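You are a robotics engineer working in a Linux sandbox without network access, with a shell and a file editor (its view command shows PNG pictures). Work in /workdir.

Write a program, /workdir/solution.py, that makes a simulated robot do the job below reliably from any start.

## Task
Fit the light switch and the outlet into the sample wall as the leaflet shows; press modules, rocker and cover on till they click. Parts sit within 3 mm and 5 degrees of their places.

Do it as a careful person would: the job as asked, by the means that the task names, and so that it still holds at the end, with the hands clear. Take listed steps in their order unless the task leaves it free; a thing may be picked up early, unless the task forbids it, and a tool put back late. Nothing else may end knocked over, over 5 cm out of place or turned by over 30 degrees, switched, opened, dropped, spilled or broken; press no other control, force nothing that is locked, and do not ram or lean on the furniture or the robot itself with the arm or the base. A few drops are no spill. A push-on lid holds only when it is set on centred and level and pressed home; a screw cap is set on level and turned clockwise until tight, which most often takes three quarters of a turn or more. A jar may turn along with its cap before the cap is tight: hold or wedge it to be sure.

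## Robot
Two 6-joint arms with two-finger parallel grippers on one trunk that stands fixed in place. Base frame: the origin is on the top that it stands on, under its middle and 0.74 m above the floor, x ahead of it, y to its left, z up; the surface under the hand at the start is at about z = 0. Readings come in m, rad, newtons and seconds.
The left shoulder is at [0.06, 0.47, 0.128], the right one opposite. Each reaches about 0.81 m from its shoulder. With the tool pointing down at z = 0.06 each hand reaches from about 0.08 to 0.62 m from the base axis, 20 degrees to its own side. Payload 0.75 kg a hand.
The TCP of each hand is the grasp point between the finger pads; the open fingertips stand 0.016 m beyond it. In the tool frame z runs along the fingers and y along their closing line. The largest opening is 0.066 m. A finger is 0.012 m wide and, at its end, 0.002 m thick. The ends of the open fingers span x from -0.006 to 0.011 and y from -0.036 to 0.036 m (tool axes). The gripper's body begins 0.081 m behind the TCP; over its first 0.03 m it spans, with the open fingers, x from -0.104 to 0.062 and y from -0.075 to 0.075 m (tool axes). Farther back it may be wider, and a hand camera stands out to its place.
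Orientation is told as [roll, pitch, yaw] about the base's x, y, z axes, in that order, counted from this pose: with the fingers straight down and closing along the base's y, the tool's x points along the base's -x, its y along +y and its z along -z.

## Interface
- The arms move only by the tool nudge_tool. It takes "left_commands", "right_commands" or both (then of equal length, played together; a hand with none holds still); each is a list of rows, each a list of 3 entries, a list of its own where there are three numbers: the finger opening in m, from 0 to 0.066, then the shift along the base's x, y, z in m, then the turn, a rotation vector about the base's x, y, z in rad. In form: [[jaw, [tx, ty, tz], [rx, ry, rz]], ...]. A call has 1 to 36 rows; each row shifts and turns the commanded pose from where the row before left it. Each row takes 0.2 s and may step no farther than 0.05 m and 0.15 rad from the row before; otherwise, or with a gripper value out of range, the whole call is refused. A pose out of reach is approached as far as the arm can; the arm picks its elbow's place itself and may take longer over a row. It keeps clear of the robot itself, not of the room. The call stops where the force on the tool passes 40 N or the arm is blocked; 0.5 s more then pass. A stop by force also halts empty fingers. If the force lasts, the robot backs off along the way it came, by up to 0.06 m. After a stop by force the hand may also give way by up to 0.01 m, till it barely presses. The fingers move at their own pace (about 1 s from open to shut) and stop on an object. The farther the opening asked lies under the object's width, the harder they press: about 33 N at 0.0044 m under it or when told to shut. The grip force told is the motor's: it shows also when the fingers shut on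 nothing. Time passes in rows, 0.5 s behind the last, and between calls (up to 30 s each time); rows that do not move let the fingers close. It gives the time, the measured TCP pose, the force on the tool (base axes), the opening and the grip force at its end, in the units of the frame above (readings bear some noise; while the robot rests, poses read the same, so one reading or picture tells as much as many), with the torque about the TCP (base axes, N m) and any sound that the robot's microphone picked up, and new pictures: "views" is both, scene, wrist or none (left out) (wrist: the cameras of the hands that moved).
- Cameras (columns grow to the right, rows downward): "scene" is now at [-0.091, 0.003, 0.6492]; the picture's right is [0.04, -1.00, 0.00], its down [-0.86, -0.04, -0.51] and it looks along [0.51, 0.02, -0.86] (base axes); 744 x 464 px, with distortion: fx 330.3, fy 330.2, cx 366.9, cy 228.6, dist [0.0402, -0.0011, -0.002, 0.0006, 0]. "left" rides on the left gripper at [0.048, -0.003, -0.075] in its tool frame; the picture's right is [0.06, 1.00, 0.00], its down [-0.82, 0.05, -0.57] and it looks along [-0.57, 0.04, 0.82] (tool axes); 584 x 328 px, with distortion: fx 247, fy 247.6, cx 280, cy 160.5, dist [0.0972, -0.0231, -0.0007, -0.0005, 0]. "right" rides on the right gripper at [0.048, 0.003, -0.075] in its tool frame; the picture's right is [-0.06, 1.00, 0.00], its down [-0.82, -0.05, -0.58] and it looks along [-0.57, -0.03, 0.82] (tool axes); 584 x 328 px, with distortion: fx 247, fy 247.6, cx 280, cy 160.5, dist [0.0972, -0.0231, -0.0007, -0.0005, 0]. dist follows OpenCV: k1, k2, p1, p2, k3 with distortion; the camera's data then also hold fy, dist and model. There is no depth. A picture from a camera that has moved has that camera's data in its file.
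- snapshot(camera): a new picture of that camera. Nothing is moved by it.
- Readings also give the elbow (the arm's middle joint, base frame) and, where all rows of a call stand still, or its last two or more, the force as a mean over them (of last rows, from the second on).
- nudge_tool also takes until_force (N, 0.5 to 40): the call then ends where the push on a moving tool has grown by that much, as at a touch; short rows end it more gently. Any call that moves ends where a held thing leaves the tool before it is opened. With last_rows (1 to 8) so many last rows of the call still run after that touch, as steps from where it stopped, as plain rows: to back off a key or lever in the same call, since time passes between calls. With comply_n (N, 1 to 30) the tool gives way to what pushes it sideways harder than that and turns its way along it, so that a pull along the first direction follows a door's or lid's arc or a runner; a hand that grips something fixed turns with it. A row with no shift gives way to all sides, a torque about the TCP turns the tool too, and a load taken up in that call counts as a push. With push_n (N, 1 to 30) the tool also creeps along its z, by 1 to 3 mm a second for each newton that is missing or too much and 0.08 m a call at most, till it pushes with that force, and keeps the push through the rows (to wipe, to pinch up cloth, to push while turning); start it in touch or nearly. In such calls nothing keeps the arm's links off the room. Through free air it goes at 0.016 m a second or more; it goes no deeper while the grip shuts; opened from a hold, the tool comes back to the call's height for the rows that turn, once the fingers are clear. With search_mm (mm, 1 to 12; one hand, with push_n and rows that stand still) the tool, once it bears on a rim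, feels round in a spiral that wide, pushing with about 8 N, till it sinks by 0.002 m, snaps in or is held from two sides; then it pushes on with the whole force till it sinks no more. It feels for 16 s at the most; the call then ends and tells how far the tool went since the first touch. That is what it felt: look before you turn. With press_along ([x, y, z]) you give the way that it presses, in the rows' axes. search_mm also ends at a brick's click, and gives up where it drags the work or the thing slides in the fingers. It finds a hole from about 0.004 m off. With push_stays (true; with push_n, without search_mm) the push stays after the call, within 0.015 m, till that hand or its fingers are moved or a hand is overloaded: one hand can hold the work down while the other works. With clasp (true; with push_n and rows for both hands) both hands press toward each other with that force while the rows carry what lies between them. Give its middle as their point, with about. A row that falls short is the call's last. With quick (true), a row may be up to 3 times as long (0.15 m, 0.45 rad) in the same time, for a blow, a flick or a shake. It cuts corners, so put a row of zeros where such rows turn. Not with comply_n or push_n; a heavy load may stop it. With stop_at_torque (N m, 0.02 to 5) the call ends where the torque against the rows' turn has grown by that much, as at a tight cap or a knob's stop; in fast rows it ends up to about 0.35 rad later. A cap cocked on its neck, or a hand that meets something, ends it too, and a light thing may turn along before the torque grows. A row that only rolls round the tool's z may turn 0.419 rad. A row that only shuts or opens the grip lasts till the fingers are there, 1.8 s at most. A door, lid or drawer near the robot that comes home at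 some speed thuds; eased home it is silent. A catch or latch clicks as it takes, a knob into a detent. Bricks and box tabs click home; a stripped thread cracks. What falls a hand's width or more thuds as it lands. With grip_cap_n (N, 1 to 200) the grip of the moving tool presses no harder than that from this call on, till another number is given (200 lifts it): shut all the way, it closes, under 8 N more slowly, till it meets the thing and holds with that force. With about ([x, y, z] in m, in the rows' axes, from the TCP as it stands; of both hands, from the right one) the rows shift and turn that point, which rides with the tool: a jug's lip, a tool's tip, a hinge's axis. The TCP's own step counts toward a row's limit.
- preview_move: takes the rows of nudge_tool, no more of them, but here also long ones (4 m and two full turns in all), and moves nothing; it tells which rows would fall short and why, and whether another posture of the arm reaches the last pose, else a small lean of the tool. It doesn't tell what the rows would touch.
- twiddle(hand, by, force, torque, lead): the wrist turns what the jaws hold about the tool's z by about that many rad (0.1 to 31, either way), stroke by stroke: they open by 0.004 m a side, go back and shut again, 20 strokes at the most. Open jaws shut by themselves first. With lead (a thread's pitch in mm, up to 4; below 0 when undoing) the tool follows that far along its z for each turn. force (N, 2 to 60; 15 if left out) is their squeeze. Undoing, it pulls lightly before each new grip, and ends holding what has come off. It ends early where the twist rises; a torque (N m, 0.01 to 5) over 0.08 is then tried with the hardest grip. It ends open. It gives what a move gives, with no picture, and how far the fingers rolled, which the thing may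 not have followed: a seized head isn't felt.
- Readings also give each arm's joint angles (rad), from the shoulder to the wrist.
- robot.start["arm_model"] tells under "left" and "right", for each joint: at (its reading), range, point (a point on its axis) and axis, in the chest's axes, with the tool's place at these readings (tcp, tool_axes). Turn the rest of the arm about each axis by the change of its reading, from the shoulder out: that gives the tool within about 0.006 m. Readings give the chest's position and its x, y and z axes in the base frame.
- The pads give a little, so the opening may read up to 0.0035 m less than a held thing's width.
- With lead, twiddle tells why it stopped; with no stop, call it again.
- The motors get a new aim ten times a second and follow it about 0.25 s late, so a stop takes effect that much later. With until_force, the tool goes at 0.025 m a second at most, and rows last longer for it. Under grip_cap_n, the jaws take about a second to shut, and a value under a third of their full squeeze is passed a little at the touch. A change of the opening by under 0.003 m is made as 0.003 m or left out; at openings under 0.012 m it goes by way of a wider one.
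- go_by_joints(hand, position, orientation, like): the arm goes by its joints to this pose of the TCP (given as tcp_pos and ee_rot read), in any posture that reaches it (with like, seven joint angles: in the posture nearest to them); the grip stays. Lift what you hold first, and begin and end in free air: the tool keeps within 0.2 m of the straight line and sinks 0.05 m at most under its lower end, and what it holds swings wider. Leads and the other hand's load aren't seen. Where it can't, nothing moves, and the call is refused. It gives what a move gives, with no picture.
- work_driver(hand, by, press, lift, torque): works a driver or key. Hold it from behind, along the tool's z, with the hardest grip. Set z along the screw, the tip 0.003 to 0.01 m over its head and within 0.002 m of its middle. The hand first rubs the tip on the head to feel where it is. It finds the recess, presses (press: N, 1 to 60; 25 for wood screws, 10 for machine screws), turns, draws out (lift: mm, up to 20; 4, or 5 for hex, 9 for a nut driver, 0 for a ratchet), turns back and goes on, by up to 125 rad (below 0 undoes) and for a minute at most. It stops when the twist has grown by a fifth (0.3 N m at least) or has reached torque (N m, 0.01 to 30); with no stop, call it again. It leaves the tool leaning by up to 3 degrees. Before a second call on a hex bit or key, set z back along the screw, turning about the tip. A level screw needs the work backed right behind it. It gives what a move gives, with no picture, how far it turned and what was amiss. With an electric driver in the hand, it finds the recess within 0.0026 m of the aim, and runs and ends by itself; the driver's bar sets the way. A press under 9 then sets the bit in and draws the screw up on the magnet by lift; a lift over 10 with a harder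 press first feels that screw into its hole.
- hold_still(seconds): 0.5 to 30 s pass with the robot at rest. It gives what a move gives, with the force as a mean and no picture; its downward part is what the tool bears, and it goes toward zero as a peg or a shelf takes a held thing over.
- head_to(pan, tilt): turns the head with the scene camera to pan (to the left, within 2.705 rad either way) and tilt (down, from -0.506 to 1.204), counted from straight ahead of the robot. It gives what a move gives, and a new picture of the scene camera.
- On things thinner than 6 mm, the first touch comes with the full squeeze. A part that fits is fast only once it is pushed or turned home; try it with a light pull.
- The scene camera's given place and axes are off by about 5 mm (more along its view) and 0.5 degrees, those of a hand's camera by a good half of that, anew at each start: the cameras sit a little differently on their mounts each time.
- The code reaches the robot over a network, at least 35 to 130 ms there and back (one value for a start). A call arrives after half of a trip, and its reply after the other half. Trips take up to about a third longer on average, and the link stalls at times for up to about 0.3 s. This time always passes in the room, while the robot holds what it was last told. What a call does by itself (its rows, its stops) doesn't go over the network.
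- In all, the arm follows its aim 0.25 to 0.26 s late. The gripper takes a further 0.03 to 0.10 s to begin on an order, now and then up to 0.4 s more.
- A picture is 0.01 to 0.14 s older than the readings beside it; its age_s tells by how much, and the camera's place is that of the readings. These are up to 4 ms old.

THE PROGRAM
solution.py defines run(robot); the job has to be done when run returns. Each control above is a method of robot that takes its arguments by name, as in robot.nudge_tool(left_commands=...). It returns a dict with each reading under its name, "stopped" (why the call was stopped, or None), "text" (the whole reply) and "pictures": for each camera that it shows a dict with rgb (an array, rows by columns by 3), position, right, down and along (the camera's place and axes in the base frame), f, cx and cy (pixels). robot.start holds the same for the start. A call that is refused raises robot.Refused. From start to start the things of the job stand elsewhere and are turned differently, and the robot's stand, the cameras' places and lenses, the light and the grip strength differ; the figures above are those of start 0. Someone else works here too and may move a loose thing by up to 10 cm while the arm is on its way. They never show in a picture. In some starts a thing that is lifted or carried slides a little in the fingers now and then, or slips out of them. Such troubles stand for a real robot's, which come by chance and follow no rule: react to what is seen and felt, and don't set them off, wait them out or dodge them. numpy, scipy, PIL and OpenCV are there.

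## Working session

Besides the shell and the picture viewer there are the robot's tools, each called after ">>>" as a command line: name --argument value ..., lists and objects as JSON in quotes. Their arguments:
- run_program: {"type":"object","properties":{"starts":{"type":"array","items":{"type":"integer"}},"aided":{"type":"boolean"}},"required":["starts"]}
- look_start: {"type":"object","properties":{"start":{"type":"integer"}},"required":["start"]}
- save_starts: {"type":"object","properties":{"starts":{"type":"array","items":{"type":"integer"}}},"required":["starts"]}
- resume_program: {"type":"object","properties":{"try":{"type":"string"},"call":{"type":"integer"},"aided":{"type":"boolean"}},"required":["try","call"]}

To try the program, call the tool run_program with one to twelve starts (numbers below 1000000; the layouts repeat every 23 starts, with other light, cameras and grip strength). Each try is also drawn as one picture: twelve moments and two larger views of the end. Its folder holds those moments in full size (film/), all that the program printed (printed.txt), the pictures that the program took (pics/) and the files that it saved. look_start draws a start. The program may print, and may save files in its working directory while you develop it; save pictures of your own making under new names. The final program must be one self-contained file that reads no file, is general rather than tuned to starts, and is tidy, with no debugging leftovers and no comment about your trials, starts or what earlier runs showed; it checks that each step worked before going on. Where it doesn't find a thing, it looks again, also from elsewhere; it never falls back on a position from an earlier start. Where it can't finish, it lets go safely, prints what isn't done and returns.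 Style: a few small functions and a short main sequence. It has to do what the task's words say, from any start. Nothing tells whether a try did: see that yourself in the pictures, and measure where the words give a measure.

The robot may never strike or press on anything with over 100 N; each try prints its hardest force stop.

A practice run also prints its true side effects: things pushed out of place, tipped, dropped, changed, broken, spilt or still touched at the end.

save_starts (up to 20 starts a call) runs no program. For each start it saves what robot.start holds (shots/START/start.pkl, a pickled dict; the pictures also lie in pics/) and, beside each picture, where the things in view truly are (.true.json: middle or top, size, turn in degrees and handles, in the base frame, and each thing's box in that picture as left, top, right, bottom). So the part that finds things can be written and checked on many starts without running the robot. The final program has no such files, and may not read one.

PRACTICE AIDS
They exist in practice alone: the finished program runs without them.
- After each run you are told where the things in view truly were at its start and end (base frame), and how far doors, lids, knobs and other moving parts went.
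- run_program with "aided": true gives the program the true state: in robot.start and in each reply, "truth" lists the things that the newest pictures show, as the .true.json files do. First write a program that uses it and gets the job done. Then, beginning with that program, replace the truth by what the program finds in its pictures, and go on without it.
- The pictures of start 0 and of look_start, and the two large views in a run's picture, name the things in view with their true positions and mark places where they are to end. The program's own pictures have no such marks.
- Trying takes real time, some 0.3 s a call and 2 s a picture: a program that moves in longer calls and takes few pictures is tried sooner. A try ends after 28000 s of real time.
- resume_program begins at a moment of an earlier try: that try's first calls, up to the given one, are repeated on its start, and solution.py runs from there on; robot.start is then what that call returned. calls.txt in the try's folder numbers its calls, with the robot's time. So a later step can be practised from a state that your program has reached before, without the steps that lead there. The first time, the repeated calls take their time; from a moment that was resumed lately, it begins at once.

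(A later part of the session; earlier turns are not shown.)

```bash
cd /workdir && awk '/^\[7[4-9]\]|^\[8[0-6]\]/' runs/022_start5/notes.txt | grep -v "settle\|wall \|off " | cut -c1-130 | head -150
```

```text
[74]   held 0.82 [ 0.42  0.07 -0.38  0.43 -0.56  0.19] [  0.86   0.07 -14.31]
[74]     lower [ -0.56   0.89 -22.11   0.15   0.11   0.19] [-3.5, 6.0, 1.3] 8
[74]     lower [ -1.02   1.78 -22.11   0.32   0.23   0.18] [-1.5, 2.9, 1.2] 11
[74]     lower [  0.2    0.54 -19.02  -0.14  -0.18   0.09] [-1.8, 5.1, 1.0] 10
[74]     lower [ -0.37   0.59 -17.73  -0.25  -0.06   0.21] [-0.3, 0.6, 1.8] 11
[74]     lower [  0.62  -0.12 -15.15  -0.66  -0.4    0.12] [-1.2, 4.4, 0.7] 10
[74]     lower [  0.05  -1.2  -11.98  -1.19  -0.42  -0.27] [-3.0, 6.3, 0.2] 7
[74]     lower [-0.12 -0.83 -9.69 -1.24 -0.48 -0.26] [-2.3, 4.9, 1.2] 6
[74]     lower [-0.22 -0.43 -7.99 -1.24 -0.48 -0.26] [-2.3, 5.1, 0.7] 8
[74]     wiggle [-0.89 -0.76  6.78] [-0.82  0.29 -0.49] [-1.3, 4.1, 1.0] 8
[74]     wiggle [-1.09 -1.06  6.58] [-0.82  0.29 -0.49] [-2.1, 4.4, 2.9] 10
[74]     wiggle [-1.19 -1.14  6.38] [-0.81  0.28 -0.26] [-2.4, 7.8, 5.1] 12
[74]     wiggle [-0.99 -0.96  5.88] [-0.64  0.28 -0.38] [1.8, -0.3, 9.2] 14
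[74]     wiggle [-1.03 -0.95  5.79] [-0.82  0.17 -0.38] [1.9, 1.2, 11.2] 17
[74] TRIAL cover (1.5, 1.5) (1, 1) True 1.5 [-0.53 -0.45] 25
[75]   held 0.72 [-0.36  0.14  0.19  0.55  0.07  0.1 ] [  0.5    0.21 -14.12]
[75]     lower [  0.35  -1.05 -21.8    0.21  -0.12   0.  ] [-0.1, -0.8, -1.1] 12
[75]     lower [  0.35  -0.95 -21.8    0.21  -0.12   0.  ] [-0.3, 1.1, 0.4] 16
[75]     lower [ -0.33   0.36 -21.48   0.61   0.05  -0.02] [-2.4, 3.0, 1.6] 21
[75]     lower [ -0.59   1.22 -21.38   0.72   0.17  -0.03] [-1.2, 1.1, 1.3] 24
[75]     lower [  0.04   1.53 -19.97   0.74  -0.12   0.26] [0.1, -1.0, 2.9] 26
[75]     lower [ -1.16   0.13 -18.1    0.34   0.06   0.33] [1.8, -1.2, 3.0] 27
[75]     lower [ -0.54  -1.31 -15.33  -0.31  -0.12   0.02] [-1.0, 3.1, 1.3] 25
[75]     lower [ -0.54  -1.41 -15.23  -0.31  -0.12  -0.09] [-0.7, 4.3, 4.5] 29
[75]     lower [ -0.61  -0.91 -11.93  -0.31  -0.18  -0.03] [1.6, 0.5, 3.1] 28
[75]     lower [-0.61 -1.   -9.82 -0.27 -0.71 -0.48] [-1.3, 5.1, 3.0] 27
[75]     lower [-0.78 -0.83 -9.71 -0.15 -0.81 -0.14] [1.7, 2.3, 7.5] 31
[75]     lower [-0.77 -0.83 -9.41 -0.15 -0.81 -0.25] [1.5, 1.2, 8.7] 35
[75]     wiggle [ 0.19 -1.53  9.4 ] [-0.18  1.42 -0.03] [-1.1, 7.7, 10.3] 36
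[75]     wiggle [ 0.46 -2.09  6.02] [-0.07  1.09 -0.33] [-0.2, 5.8, 10.7] 31
[75]     wiggle [ 0.4  -2.15  6.01] [-0.18  1.2  -0.33] [-1.1, 6.7, 10.9] 36
[75]     wiggle [ 0.36 -2.15  6.02] [-0.18  1.09 -0.33] [-1.1, 4.9, 13.0] 38
[75] TRIAL cover (1.5, 1.5) (-1, 1) True 1.3 [-0.14 -1.65] 25
[76]   held 0.75 [ 0.25 -0.08 -0.04 -0.35 -0.47  0.04] [  0.74   0.13 -14.16]
[76]     lower [ -0.24   1.07 -21.07   0.6    0.29   0.01] [-0.6, 3.3, -1.0] 10
[76]     lower [  0.32   1.69 -21.15   0.83   0.18   0.06] [-1.2, 3.6, -1.6] 16
[76]     lower [  0.32   0.64 -21.17   0.54   0.18   0.01] [-1.2, 4.1, -1.3] 20
[76]     lower [ -0.14   0.22 -20.69   0.31   0.29   0.02] [-3.2, 7.2, 0.3] 22
[76]     lower [ -0.83   1.77 -20.37   0.6    0.46   0.  ] [0.6, 0.4, 2.2] 25
[76]     lower [  0.68  -1.24 -16.72  -0.38  -0.11  -0.06] [-3.4, 7.4, 0.3] 21
[76]     lower [  0.57  -1.45 -15.13  -0.61  -0.11   0.01] [-3.1, 6.6, 1.0] 22
[76]     lower [  0.53  -1.44 -11.94  -0.78  -0.22   0.07] [-4.1, 9.3, -1.0] 20
[76]     lower [ 0.59 -1.1  -9.25 -0.89 -0.33  0.08] [-5.3, 9.4, -0.6] 19
[76]     lower [-0.53 -0.54 -9.05 -0.78 -0.1   0.07] [-0.2, 1.7, 4.3] 22
[76]     lower [-0.61 -0.74 -7.15 -0.79 -0.11 -0.16] [-4.1, 8.0, 2.1] 25
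[76]     wiggle [-0.01 -1.34  6.73] [-1.05  0.82  0.21] [-3.7, 8.2, 4.3] 26
[76]     wiggle [-0.11 -1.41  6.53] [-0.99  0.82  0.21] [-2.2, 6.6, 6.2] 28
[76]     wiggle [-0.11 -1.25  6.23] [-0.87  0.82  0.21] [-1.7, 5.5, 8.4] 31
[76]     wiggle [ 0.   -1.31  6.05] [-0.99  0.59  0.2 ] [0.4, 1.8, 12.0] 32
[76] TRIAL cover (1.5, 1.5) (-1, -1) True 1.3 [-0.5  -1.81] 24
[77]   held 0.8 [ 0.03 -0.11 -0.1  -0.42  0.51 -0.15] [  0.77   0.02 -14.26]
[78]   held 0.72 [-0.04 -0.03  0.16 -0.34 -0.54  0.11] [  0.73  -0.01 -14.1 ]
[78]     lower [ -1.21   1.07 -22.34   0.23   0.78   0.03] [0.3, -0.2, -1.5] 11
[78]     lower [ -0.59  -0.15 -22.35  -0.     0.55  -0.02] [-0.8, 1.6, -0.6] 15
[78]     lower [ -0.86   0.41 -22.34   0.12   0.67   0.09] [0.9, -2.7, 2.0] 19
[78]     lower [  0.29   1.32 -22.02   0.34   0.38  -0.03] [-2.1, 2.6, 0.8] 23
[78]     lower [ -0.07   1.23 -21.62   0.34   0.5    0.09] [1.2, -3.0, 3.0] 28
[78]     lower [  1.2   -1.05 -17.67  -0.58  -0.02   0.01] [-2.6, 5.0, -0.3] 23
[78]     lower [  0.89  -0.84 -16.27  -0.57  -0.02   0.12] [-1.3, 3.4, 1.2] 25
[78]     lower [  0.14   0.52 -14.57  -0.46   0.27   0.17] [-1.7, 3.4, 2.8] 25
[78]     lower [  0.47  -0.15 -11.4   -0.98   0.04   0.02] [-2.9, 6.0, -0.2] 21
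[78]     lower [  0.41   0.41 -10.99  -0.86   0.15   0.01] [-0.5, 0.4, 3.7] 25
[78]     lower [ 0.34  0.16 -8.11 -1.15  0.09  0.02] [-3.0, 4.1, 0.3] 24
[78]     wiggle [-0.9  -0.23  7.12] [-1.54  0.24 -0.04] [0.6, -1.2, 3.7] 24
[78]     wiggle [-1.04 -0.17  6.93] [-1.65  0.11  0.18] [-1.2, 2.1, 5.7] 26
[78]     wiggle [-1.11 -0.01  6.82] [-1.49  0.24 -0.21] [-1.0, 0.9, 5.8] 30
[78]     wiggle [-1.14  0.36  6.22] [-1.37  0.12 -0.05] [-3.4, 5.7, 6.0] 31
[78]     wiggle [-1.08  0.31  6.13] [-1.48  0.01  0.01] [-2.5, 3.1, 9.5] 33
[78]     wiggle [-1.1   0.36  6.04] [-1.37 -0.16 -0.06] [-0.7, -1.1, 12.8] 34
[78] TRIAL cover (1.5, 1.5) (1, -1) True 1.3 [-0.6  -0.14] 31
[79]   held 0.73 [ 0.05 -0.02 -0.04 -0.15 -0.   -0.  ] [  0.78  -0.03 -14.14]
[79]     lower [  0.81  -0.94 -19.79   0.26   0.23  -0.09] [2.5, -4.8, 0.7] 12
[79]     lower [  0.45  -0.41 -19.79   0.32   0.35  -0.09] [0.6, -2.2, 2.8] 16
[79]     lower [ -0.11   0.32 -19.68   0.55   0.46   0.01] [0.4, -0.8, 2.7] 21
[79]     lower [ -0.54   0.36 -18.49   0.44   0.52   0.01] [0.4, -0.2, 2.8] 22
[79]     lower [  0.59  -1.65 -13.71  -0.37   0.07   0.11] [-2.8, 4.3, 0.6] 17
[79]     lower [  0.69  -1.81 -12.82  -0.48   0.07   0.11] [-2.5, 5.3, 1.1] 20
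[79]     lower [  0.56  -0.54 -12.29  -0.14  -0.05  -0.06] [-1.3, 2.2, 5.4] 23
[79]     lower [  0.71  -0.6  -10.1   -0.26  -0.17  -0.06] [-0.7, 2.9, 4.1] 23
[79]     lower [ 0.41 -0.5  -8.8  -0.26 -0.17 -0.06] [-1.7, 0.8, 3.3] 25
[79]     lower [ 0.81 -0.6  -7.8  -0.26 -0.17 -0.06] [-3.2, 4.2, 6.8] 29
[79]     wiggle [-0.92 -0.46  7.31] [-2.95  2.58 -0.18] [-5.2, 7.5, 5.3] 31
[79]     wiggle [-1.12 -0.11  6.6 ] [-2.66  2.58 -0.18] [-5.0, 7.4, 7.2] 32
[79]     wiggle [-1.11 -0.03  6.4 ] [-2.72  2.58 -0.07] [-6.0, 9.3, 9.2] 35
[79]     wiggle [-1.16 -0.03  6.41] [-2.72  2.46 -0.08] [-2.7, 5.7, 11.8] 37
[79] TRIAL cover (3, 3) (1, 1) False 0.9 [-0.66  0.47] 23
[80]   held 0.71 [-0.13  0.09  0.14  0.63 -0.3  -0.13] [  0.65   0.06 -14.  ]
[80]     lower [ -0.96   2.56 -21.67   0.56   0.96   0.15] [3.0, -6.5, 1.4] 13
[80]     lower [ -0.33   1.03 -21.59   0.11   0.91   0.16] [1.4, -0.5, 1.1] 16
[80]     lower [ -0.33   0.77 -21.5   -0.01   0.91   0.17] [0.0, -0.3, 1.1] 20
[80]     lower [ -0.39  -0.13 -21.3   -0.19   0.84  -0.05] [0.4, 1.5, 2.1] 24
[80]     lower [  0.72  -1.23 -18.91  -0.59   0.44  -0.09] [-1.7, 2.8, 1.6] 24
[80]     lower [  0.55  -1.12 -16.12  -0.76   0.38  -0.14] [-2.0, 5.0, 0.9] 22
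[80]     lower [  0.35  -0.88 -14.83  -0.88   0.38  -0.13] [-3.4, 7.2, 1.3] 23
[80]     lower [  0.25  -0.88 -14.73  -0.88   0.38  -0.13] [-3.6, 6.0, 3.9] 27
[80]     lower [ -0.06  -0.82 -14.62  -0.76   0.38  -0.02] [-3.6, 4.7, 7.6] 32
[80]     wiggle [-0.29 -0.77  8.53] [-2.99  1.85 -0.26] [-1.0, 2.3, 2.2] 24
[80]     wiggle [-0.29 -0.73  7.32] [-2.7   1.85 -0.32] [1.0, 1.3, 4.2] 24
[80]     wiggle [-0.32 -0.74  7.13] [-2.76  1.73 -0.15] [-3.6, 6.9, 5.3] 26
[80]     wiggle [-0.36 -0.7   7.04] [-2.87  1.62 -0.16] [-2.6, 4.6, 7.1] 28
[80]     wiggle [-0.57 -0.52  6.43] [-2.7   1.62 -0.27] [-1.8, 2.6, 9.8] 30
[80]     wiggle [-0.53 -0.34  6.14] [-2.76  1.55 -0.04] [-2.6, 5.6, 9.5] 32
[80]     wiggle [-0.5  -0.3   5.94] [-2.7   1.49  0.01] [-4.8, 9.6, 9.5] 34
[80]     wiggle [-0.5  -0.5   6.04] [-2.7   1.49  0.01] [-1.1, 3.4, 14.1] 37
[80] TRIAL cover (3, 3) (-1, 1) True 1.3 [-1. -0.] 36
[81]   held 0.69 [-0.14  0.02 -0.03 -0.01  0.39  0.05] [  0.51   0.08 -14.03]
[81]     lower [ -0.63  -0.2  -21.71   0.14   0.64   0.18] [-1.9, 1.4, -0.7] 11
[81]     lower [ -0.18   0.05 -21.7    0.26   0.53   0.18] [-1.1, 1.7, 0.1] 16
[81]     lower [ -0.57   0.31 -21.7    0.37   0.53   0.12] [-2.9, 5.1, 0.2] 20
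[81]     lower [ -0.8    1.2  -21.69   0.55   0.58   0.17] [-0.7, -0.1, 1.5] 24
[81]     lower [ -0.05   0.39 -19.     0.14   0.3    0.08] [-1.2, 3.2, 1.4] 22
[81]     lower [ -0.68   0.08 -17.21  -0.04   0.4   -0.43] [-0.9, 2.7, 1.3] 23
[81]     lower [ -0.26  -0.38 -16.71  -0.16   0.16  -0.54] [-3.7, 6.3, 3.0] 26
[81]     lower [ -0.16  -0.66 -16.81  -0.15   0.12  -0.02] [-3.7, 5.2, 3.9] 31
[81]     lower [ -0.24  -0.55 -16.81  -0.14   0.07   0.21] [-2.5, 3.6, 6.2] 35
[81]     wiggle [-2.23 -2.86 16.58] [-2.72  3.03 -0.1 ] [-0.8, 2.9, 7.4] 32
[81]     wiggle [-2.69 -3.05 16.48] [-2.89  3.14 -0.09] [-0.6, 1.9, 10.1] 36
[81]     wiggle [-2.43 -2.13 16.38] [-2.66  3.03 -0.1 ] [-0.5, 2.0, 10.9] 38
[81]     wiggle [-2.5  -2.19 16.19] [-2.78  2.97 -0.1 ] [-2.0, 2.2, 13.4] 41
[81] TRIAL cover (3, 3) (-1, -1) False -8.9 [-3.   -2.69] 22
[82]   held 0.71 [ 0.26  0.05  0.06  0.29 -0.92  0.01] [  0.76   0.13 -13.98]
[82]     lower [  0.57   0.89 -22.51   0.62   0.04  -0.26] [-1.4, 3.0, -1.1] 12
[82]     lower [ -0.47   0.59 -22.63   0.44   0.32  -0.37] [-3.6, 7.4, -1.0] 15
[82]     lower [ -0.32   0.18 -21.14   0.21   0.21  -0.3 ] [-3.9, 6.0, -0.3] 16
[82]     lower [ -0.15   0.32 -19.55   0.06   0.22   0.33] [-2.8, 6.0, 0.2] 17
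[82]     lower [ -0.17   0.24 -17.65  -0.11   0.05   0.34] [-3.4, 6.9, -0.6] 17
[82]     lower [  0.11  -0.1  -15.76  -0.35  -0.07   0.01] [-4.0, 7.6, -0.4] 17
[82]     lower [ -0.01   0.36 -15.26  -0.24  -0.02  -0.05] [-2.8, 4.8, 1.6] 21
[82]     lower [  1.33  -0.15 -11.16  -0.64  -0.48  -0.14] [-3.2, 7.7, 0.4] 17
[82]     lower [ 0.82 -0.06 -9.48 -0.87 -0.48 -0.02] [-4.0, 7.5, 0.0] 16
[82]     lower [ 0.42 -0.15 -7.79 -1.04 -0.48 -0.01] [-3.3, 6.6, -0.1] 16
[82]     wiggle [-1.5  -0.79  7.3 ] [-2.53  1.86 -0.18] [-3.3, 6.2, 1.5] 18
[82]     wiggle [-1.52 -0.95  7.21] [-2.64  1.69 -0.31] [-4.9, 9.4, 3.2] 19
[82]     wiggle [-1.62 -0.95  7.01] [-2.64  1.69 -0.31] [-2.0, 4.4, 6.9] 22
[82]     wiggle [-1.44 -0.78  6.7 ] [-2.3   1.74 -0.24] [-0.6, 2.9, 8.2] 24
[82]     wiggle [-1.4  -0.48  6.22] [-2.3   1.46 -0.32] [-2.3, 3.4, 8.6] 24
[82]     wiggle [-1.35 -0.28  6.1 ] [-2.13  1.57 -0.19] [-2.2, 3.0, 10.0] 28
[82]     wiggle [-1.34 -0.37  6.12] [-2.3   1.34 -0.21] [-1.7, 3.3, 12.4] 29
[82] TRIAL cover (3, 3) (1, -1) True 1.2 [-0.84 -0.87] 33
[83]   held 0.66 [-1.01 -0.07  0.63 -0.9   3.3  -0.35] [ -0.25   0.06 -13.34]
[84]   held 0.8 [ 0.91 -0.1  -0.8   0.08 -2.15  0.32] [  0.66  -0.04 -14.14]
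[84]     lower [ -0.28   0.44 -21.44   0.19   0.36   0.31] [-3.4, 5.4, 1.0] 8
[84]     lower [  0.73  -0.19 -17.46  -0.27  -0.04   0.33] [-3.5, 8.0, -1.5] 4
[84]     lower [  0.79  -0.31 -15.07  -0.5   -0.15   0.35] [-4.0, 8.7, -0.4] 6
[84]     lower [ -0.75   0.01 -12.99  -0.64   0.18  -0.17] [-2.5, 6.2, 0.8] 6
[84]     lower [ -0.79  -0.18 -10.7   -0.81   0.06  -0.16] [-1.2, 4.2, 1.0] 7
[84]     lower [-0.35  0.27 -9.1  -0.92 -0.22 -0.04] [-4.1, 11.0, 1.6] 6
[84]     lower [-0.45  0.27 -9.1  -0.92 -0.22 -0.04] [-1.5, 4.0, 6.4] 11
[84]     lower [-0.26  0.31 -8.7  -1.03 -0.39 -0.03] [-4.1, 10.4, 6.2] 13
[84]     wiggle [-0.54 -0.25  6.02] [-0.88  0.13 -0.11] [-1.4, 4.5, 5.6] 10
```

```bash
cd /workdir && for r in 013_start1 014_start1 015_start1 016_start1 017_start1 019_start1; do echo == $r; grep -n "TROUBLE\|DROPPED\|!! .* None [a-z]\|stopped\|thud\|fetch" runs/$r/notes.txt | cut -c1-210 | head -14; awk '/ held /{gsub(/\[/," ");gsub(/\]/," "); if ($4*$4+$6*$6>4 || $8*$8>16) print "   slide", $0}' runs/$r/notes.txt | head -5; done
```

```text
== 013_start1
4:[5] fetch switch module left False 0.429 0.57 19.2
14:[10] TROUBLE the switch module is not seen in the fingers
   slide  10    held 0.33  -2.71 -4.04 -1.16 -0.76  1.84 -3.63    -2.45  -3.96 -29.31 
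== 014_start1
10:[5] fetch switch module left False 0.434 0.574 19.3
45:[13] fetch outlet module right False 0.364 0.504 27.6
49:[15] TROUBLE the outlet module is not where it was seen
54:[16] fetch outlet module right False 0.317 0.504 97.6
96:[25] fetch frame left True 0.334 0.596 93.9
209:[41] fetch rocker right False 0.314 0.553 322.2
291:[52] TROUBLE the rocker does not go into its opening
294:[53] fetch rocker right False 0.527 0.553 448.5
383:[64] TROUBLE the rocker does not go into its opening
386:[65] fetch rocker right False 0.529 0.553 595.7
478:[76] TROUBLE the rocker does not go into its opening
481:[77] fetch rocker right False 0.529 0.553 735.4
520:[85] fetch cover right False 0.415 0.499 795.9
== 015_start1
10:[5] fetch switch module left False 0.434 0.574 18.7
64:[13] fetch outlet module right False 0.364 0.504 27.1
98:[20] fetch frame left True 0.332 0.596 115.8
125:[30]   !! right None stopped in row 2 (right hand): it sank and bears again, or is held from two sides; the commanded pose is now the measured one 245.0
126:[31] SEARCH frame [ 0.02 -0.76 -3.91  0.81 -0.19 -0.12] -> [ 0.52 -0.35  1.41 -1.48 -0.46  0.45] [4.5, 7.1, 4.5] 14.5 ['the right tool went since the first touch: [-0.0001, -0.001, -0.0049]'] stopped in row
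165:[38]   !! right None stopped in row 2 (right hand): it sank and bears again, or is held from two sides; the commanded pose is now the measured one 323.1
166:[39] SEARCH frame [-0.08  0.85 -8.72  0.39 -0.26 -0.05] -> [ 1.15  0.22 -0.18 -1.62 -0.06 -1.17] [4.3, 8.0, 3.8] 11.9 ['the right tool went since the first touch: [-0.001, 0.0002, -0.008]'] stopped in row 2
183:[40]   !! right None stopped in row 2 (right hand): it sank and bears again, or is held from two sides; the commanded pose is now the measured one 348.3
184:[41] SEARCH frame [-1.25  0.37 -5.99  1.05 -0.42  0.09] -> [-0.41 -0.38  0.17 -0.04  1.7   0.27] [0.9, 2.8, 0.9] 5.0 ['the right tool went since the first touch: [-0.0017, 0.0, -0.0059]'] stopped in row 2 (
190:[42] TROUBLE the wall is not seen from the hand
191:[42]   !! right None stopped in row 9 (right hand): the held thing left the tool; the commanded pose is now the measured one 364.2
   slide  31  SEARCH frame   0.02 -0.76 -3.91  0.81 -0.19 -0.12  ->   0.52 -0.35  1.41 -1.48 -0.46  0.45   4.5, 7.1, 4.5  14.5  'the right tool went since the first touch:  -0.0001, -0.001, -0.0049 '  stopped in row 2 (right hand): it sank and bears again, or is held from two sides; the commanded pose is now the measured one
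   slide  39  SEARCH frame  -0.08  0.85 -8.72  0.39 -0.26 -0.05  ->   1.15  0.22 -0.18 -1.62 -0.06 -1.17   4.3, 8.0, 3.8  11.9  'the right tool went since the first touch:  -0.001, 0.0002, -0.008 '  stopped in row 2 (right hand): it sank and bears again, or is held from two sides; the commanded pose is now the measured one
   slide  41  SEARCH frame  -1.25  0.37 -5.99  1.05 -0.42  0.09  ->  -0.41 -0.38  0.17 -0.04  1.7   0.27   0.9, 2.8, 0.9  5.0  'the right tool went since the first touch:  -0.0017, 0.0, -0.0059 '  stopped in row 2 (right hand): it sank and bears again, or is held from two sides; the commanded pose is now the measured one
   slide  42    held 0.72   0.1  -0.08 -4.96 -0.26 -0.29 -0.11    0.96 -0.28 -7.5  
   slide  42    !! right None stopped in row 9 (right hand): the held thing left the tool; the commanded pose is now the measured one 364.2
== 016_start1
== 017_start1
== 019_start1
10:[5] fetch switch module left False 0.434 0.574 18.1
43:[13] fetch outlet module right False 0.364 0.504 26.4
77:[20] fetch frame left True 0.332 0.596 90.8
84:[23] TROUBLE the fingers missed the frame
88:[24] fetch frame left True 0.332 0.596 164.2
96:[28]   !! left None stopped in row 2 (left hand): the force on the tool passed its limit at 40 N (the readings are from after the stop); the commanded pose is now the measured one 190.2
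97:[28] TROUBLE stopped in row 2 (left hand): the force on the tool passed its limit at 40 N (the readings are from after the stop); the commanded pose is now the measured one
101:[29] fetch frame right False 0.503 0.523 198.7
317:[64] fetch rocker right False 0.314 0.552 569.8
509:[95] fetch cover right False 0.415 0.499 897.5
517:[99]   !! right None stopped in row 25 (right hand): the held thing left the tool; the commanded pose is now the measured one 925.6
518:[100] TROUBLE stopped in row 25 (right hand): the held thing left the tool; the commanded pose is now the measured one
519:[100] DROPPED cover [308.51 -87.13  92.33]
529:[110] TROUBLE the cover is not in sight
   slide  10    held 0.81   0.74 -0.42 -5.3  -0.58 -0.71 -0.51     0.78  -0.41 -33.35 
   slide  19    held 0.91  -0.4   0.09 -2.71  0.48  0.73  0.63     1.21   0.33 -31.29 
   slide  42    held 0.96  -0.11  0.23 -5.72  1.04  4.44  1.1    -1.87  0.24 -3.99 
   slide  46    held 0.54  -1.14  0.63  2.35  0.69 10.25  0.4    -2.76  0.21 -1.75 
   slide  47    held 0.89  -0.38  0.42 -3.09  2.29  0.48 -0.97   -3.14  0.63 -4.84 
```

```bash
cd /workdir && cat dev/common.py | head -70; cat dev/show.py; cat shots/1/pics/*scene.true.json | head -c 1500
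```

```text
import sys,pickle,glob,types,os,json
import numpy as np, cv2
_src=''.join(open(f).read() for f in sorted(glob.glob('/workdir/src/[a-z]_*.py')))
exec(compile(_src,'sol','exec'))
np.set_printoptions(linewidth=200,suppress=True,precision=2)
U=np.repeat([1/MM,1/DEG],3)
NAMES={t.name:t for t in (WALL,*PARTS)}
def load(run):
    d=glob.glob(f'/workdir/runs/{run}*')[0]
    return pickle.load(open(d+'/log.pkl','rb'))
def view_of(e,V):
    v=View(V[e['n']],e['cam'].copy()); v.blind=np.unpackbits(e['blind'])[:v.blind.size].reshape(v.blind.shape); return v
def draw(v,pic,fits,sc=2,blind=True):
    im=cv2.resize(pic['rgb'].astype(np.uint8)[...,::-1],None,fx=sc,fy=sc,interpolation=cv2.INTER_CUBIC)
    if blind:
        c,_=cv2.findContours(cv2.resize(v.blind,None,fx=sc,fy=sc,interpolation=cv2.INTER_NEAREST),cv2.RETR_LIST,cv2.CHAIN_APPROX_SIMPLE); cv2.drawContours(im,c,-1,(255,128,0),1)
    for edges,T,seen,found in fits:
        uv=(v.pixels(T,edges[:,:3])+.5)*sc-.5
        for i,u in enumerate(uv):
            if i<len(seen) and seen[i]: cv2.circle(im,tuple(np.round(u*4).astype(int)),4,(0,255,0) if found[i] else (0,0,255),-1,cv2.LINE_AA,2)
    return im
def grid(ims,cols):
    H=max(i.shape[0] for i in ims);W=max(i.shape[1] for i in ims)
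    ims=[np.pad(i,((0,H-i.shape[0]),(0,W-i.shape[1]),(0,0))) for i in ims]
    while len(ims)%cols: ims.append(ims[0]*0)
    return np.vstack([np.hstack(ims[j:j+cols]) for j in range(0,len(ims),cols)])
def rectify(v,T,z,half=45,res=0.1):
    g=np.arange(-half,half,res)*MM; X,Y=np.meshgrid(g,-g)
    return v.colours(v.pixels(T,np.stack([X,Y,X*0+z*MM],-1))).clip(0,255).astype(np.uint8)[...,::-1]
def bundle(model,d,views,Ts,blocks=(),rounds=3):
    from scipy.optimize import least_squares
    keys=list(d)
    for it in range(rounds):
        E=model(d); fits=[fit_edges(v,E,T,(10,10,10,5,5,5),blocks) for v,T in zip(views,Ts)]; Ts=[f.pose for f in fits]; M=[]
        for v,f in zip(views,fits):
            q,n,ok=match_edges(v,f.pose,E[f.seen],4 if it==0 else 2.5); M.append((np.flatnonzero(f.seen)[ok],q[ok],n[ok]))
        mv=lambda T,x:T@pose(x[:3]*1e-3,turn=x[3:6]*1e-2)
        def res(x):
            E=model(dict(zip(keys,x)))
            return np.concatenate([((v.pixels(mv(T,x[len(keys)+6*k:]),E[i,:3])-q)*n).sum(1) for k,(v,T,(i,q,n)) in enumerate(zip(views,Ts,M))]+[(x[:len(keys)]-list(d.values()))*0.05])
        s=least_squares(res,np.r_[list(d.values()),np.zeros(6*len(views))],loss='cauchy',f_scale=0.3); d=dict(zip(keys,s.x))
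        Ts=[mv(T,s.x[len(keys)+6*k:]) for k,T in enumerate(Ts)]
    print({k:round(float(v),2) for k,v in d.items()},np.median(abs(s.fun)),[round(f.share,2) for f in fits])
    return d,Ts,fits
def rect_n(half,z,contrast,shows=0,at=(0,0),corner=3.,n=12):
    (w,h),(x,y),c=half,at,corner
    return np.vstack([line((x+x0,y+y0,z),(x+x1,y+y1,z),contrast,shows,np.hypot(x1-x0,y1-y0)/(n+.01)) for x0,y0,x1,y1 in [(c-w,-h,w-c,-h),(w,c-h,w,h-c),(w-c,h,c-w,h),(-w,h-c,-w,c-h)]])
# show.py run [view numbers | a:b] -> dev/a.png
from common import *
L,V=load(sys.argv[1]); ns=sorted({e['n'] for e in L})
if len(sys.argv)==2:
    for n in ns: print(n,[(e['thing'][:6],round(float(e['found'].sum()/max(e['seen'].sum(),30)),2)) for e in L if e['n']==n])
    sys.exit()
sel=[]
for a in sys.argv[2:]:
    if ':' in a: lo,hi=map(int,a.split(':')); sel+=[n for n in ns if lo<=n<=hi]
    else: sel.append(int(a))
ims=[]
for n in sel:
    es=[e for e in L if e['n']==n]; last={}
    for e in es:
        if e['thing'] not in last or e['found'].sum()>=last[e['thing']]['found'].sum()*0.9: last[e['thing']]=e
    v=view_of(es[-1],V); fits=[(e['edges'],v.pose@inv(e['cam'])@e['pose'],e['seen'],e['found']) for e in last.values()]
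    sc=float(os.environ.get('SC',1.5))
    im=draw(v,V[n],[] if os.environ.get('RAW') else fits,sc,blind=not os.environ.get('RAW')); cv2.putText(im,str(n),(4,16),0,.6,(0,255,255),1); ims.append(im)
cv2.imwrite('dev/a.png',grid(ims,int(os.environ.get('COLS',2))))
{"time_s": 0.0, "things": [{"name": "double frame", "centre": [0.043, 0.188, 0.005], "size": [0.152, 0.081, 0.01], "yaw": -143.0, "tilt": 0, "foot_top_z": [0.0, 0.011], "box": [210, 285, 293, 372]}, {"name": "switch module", "centre": [0.338, 0.203, 0.018], "size": [0.07, 0.07, 0.036], "yaw": -140.0, "tilt": 0, "foot_top_z": [0.0, 0.036], "box": [218, 178, 261, 213]}, {"name": "outlet module", "centre": [0.3, -0.301, 0.018], "size": [0.07, 0.07, 0.036], "yaw": 10.0, "tilt": 0, "foot_top_z": [0.0, 0.036], "box": [438, 162, 476, 194]}, {"name": "switch rocker", "centre": [0.192, -0.261, 0.005], "size": [0.055, 0.055, 0.01], "yaw": 109.0, "tilt": 0, "foot_top_z": [0.0, 0.011], "box": [434, 208, 469, 239]}, {"name": "outlet cover", "centre": [0.407, -0.367, 0.01], "size": [0.055, 0.055, 0.02], "yaw": -48.0, "tilt": 0, "foot_top_z": [0.0, 0.02], "box": [453, 129, 483, 155]}, {"name": "switch and outlet leaflet", "centre": [0.565, -0.036, 0.133], "size": [0.42, 0.193, 0.265], "yaw": -91.0, "tilt": 0, "foot_top_z": [0.0, 0.265], "box": [210, -13, 418, 154]}]}
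```

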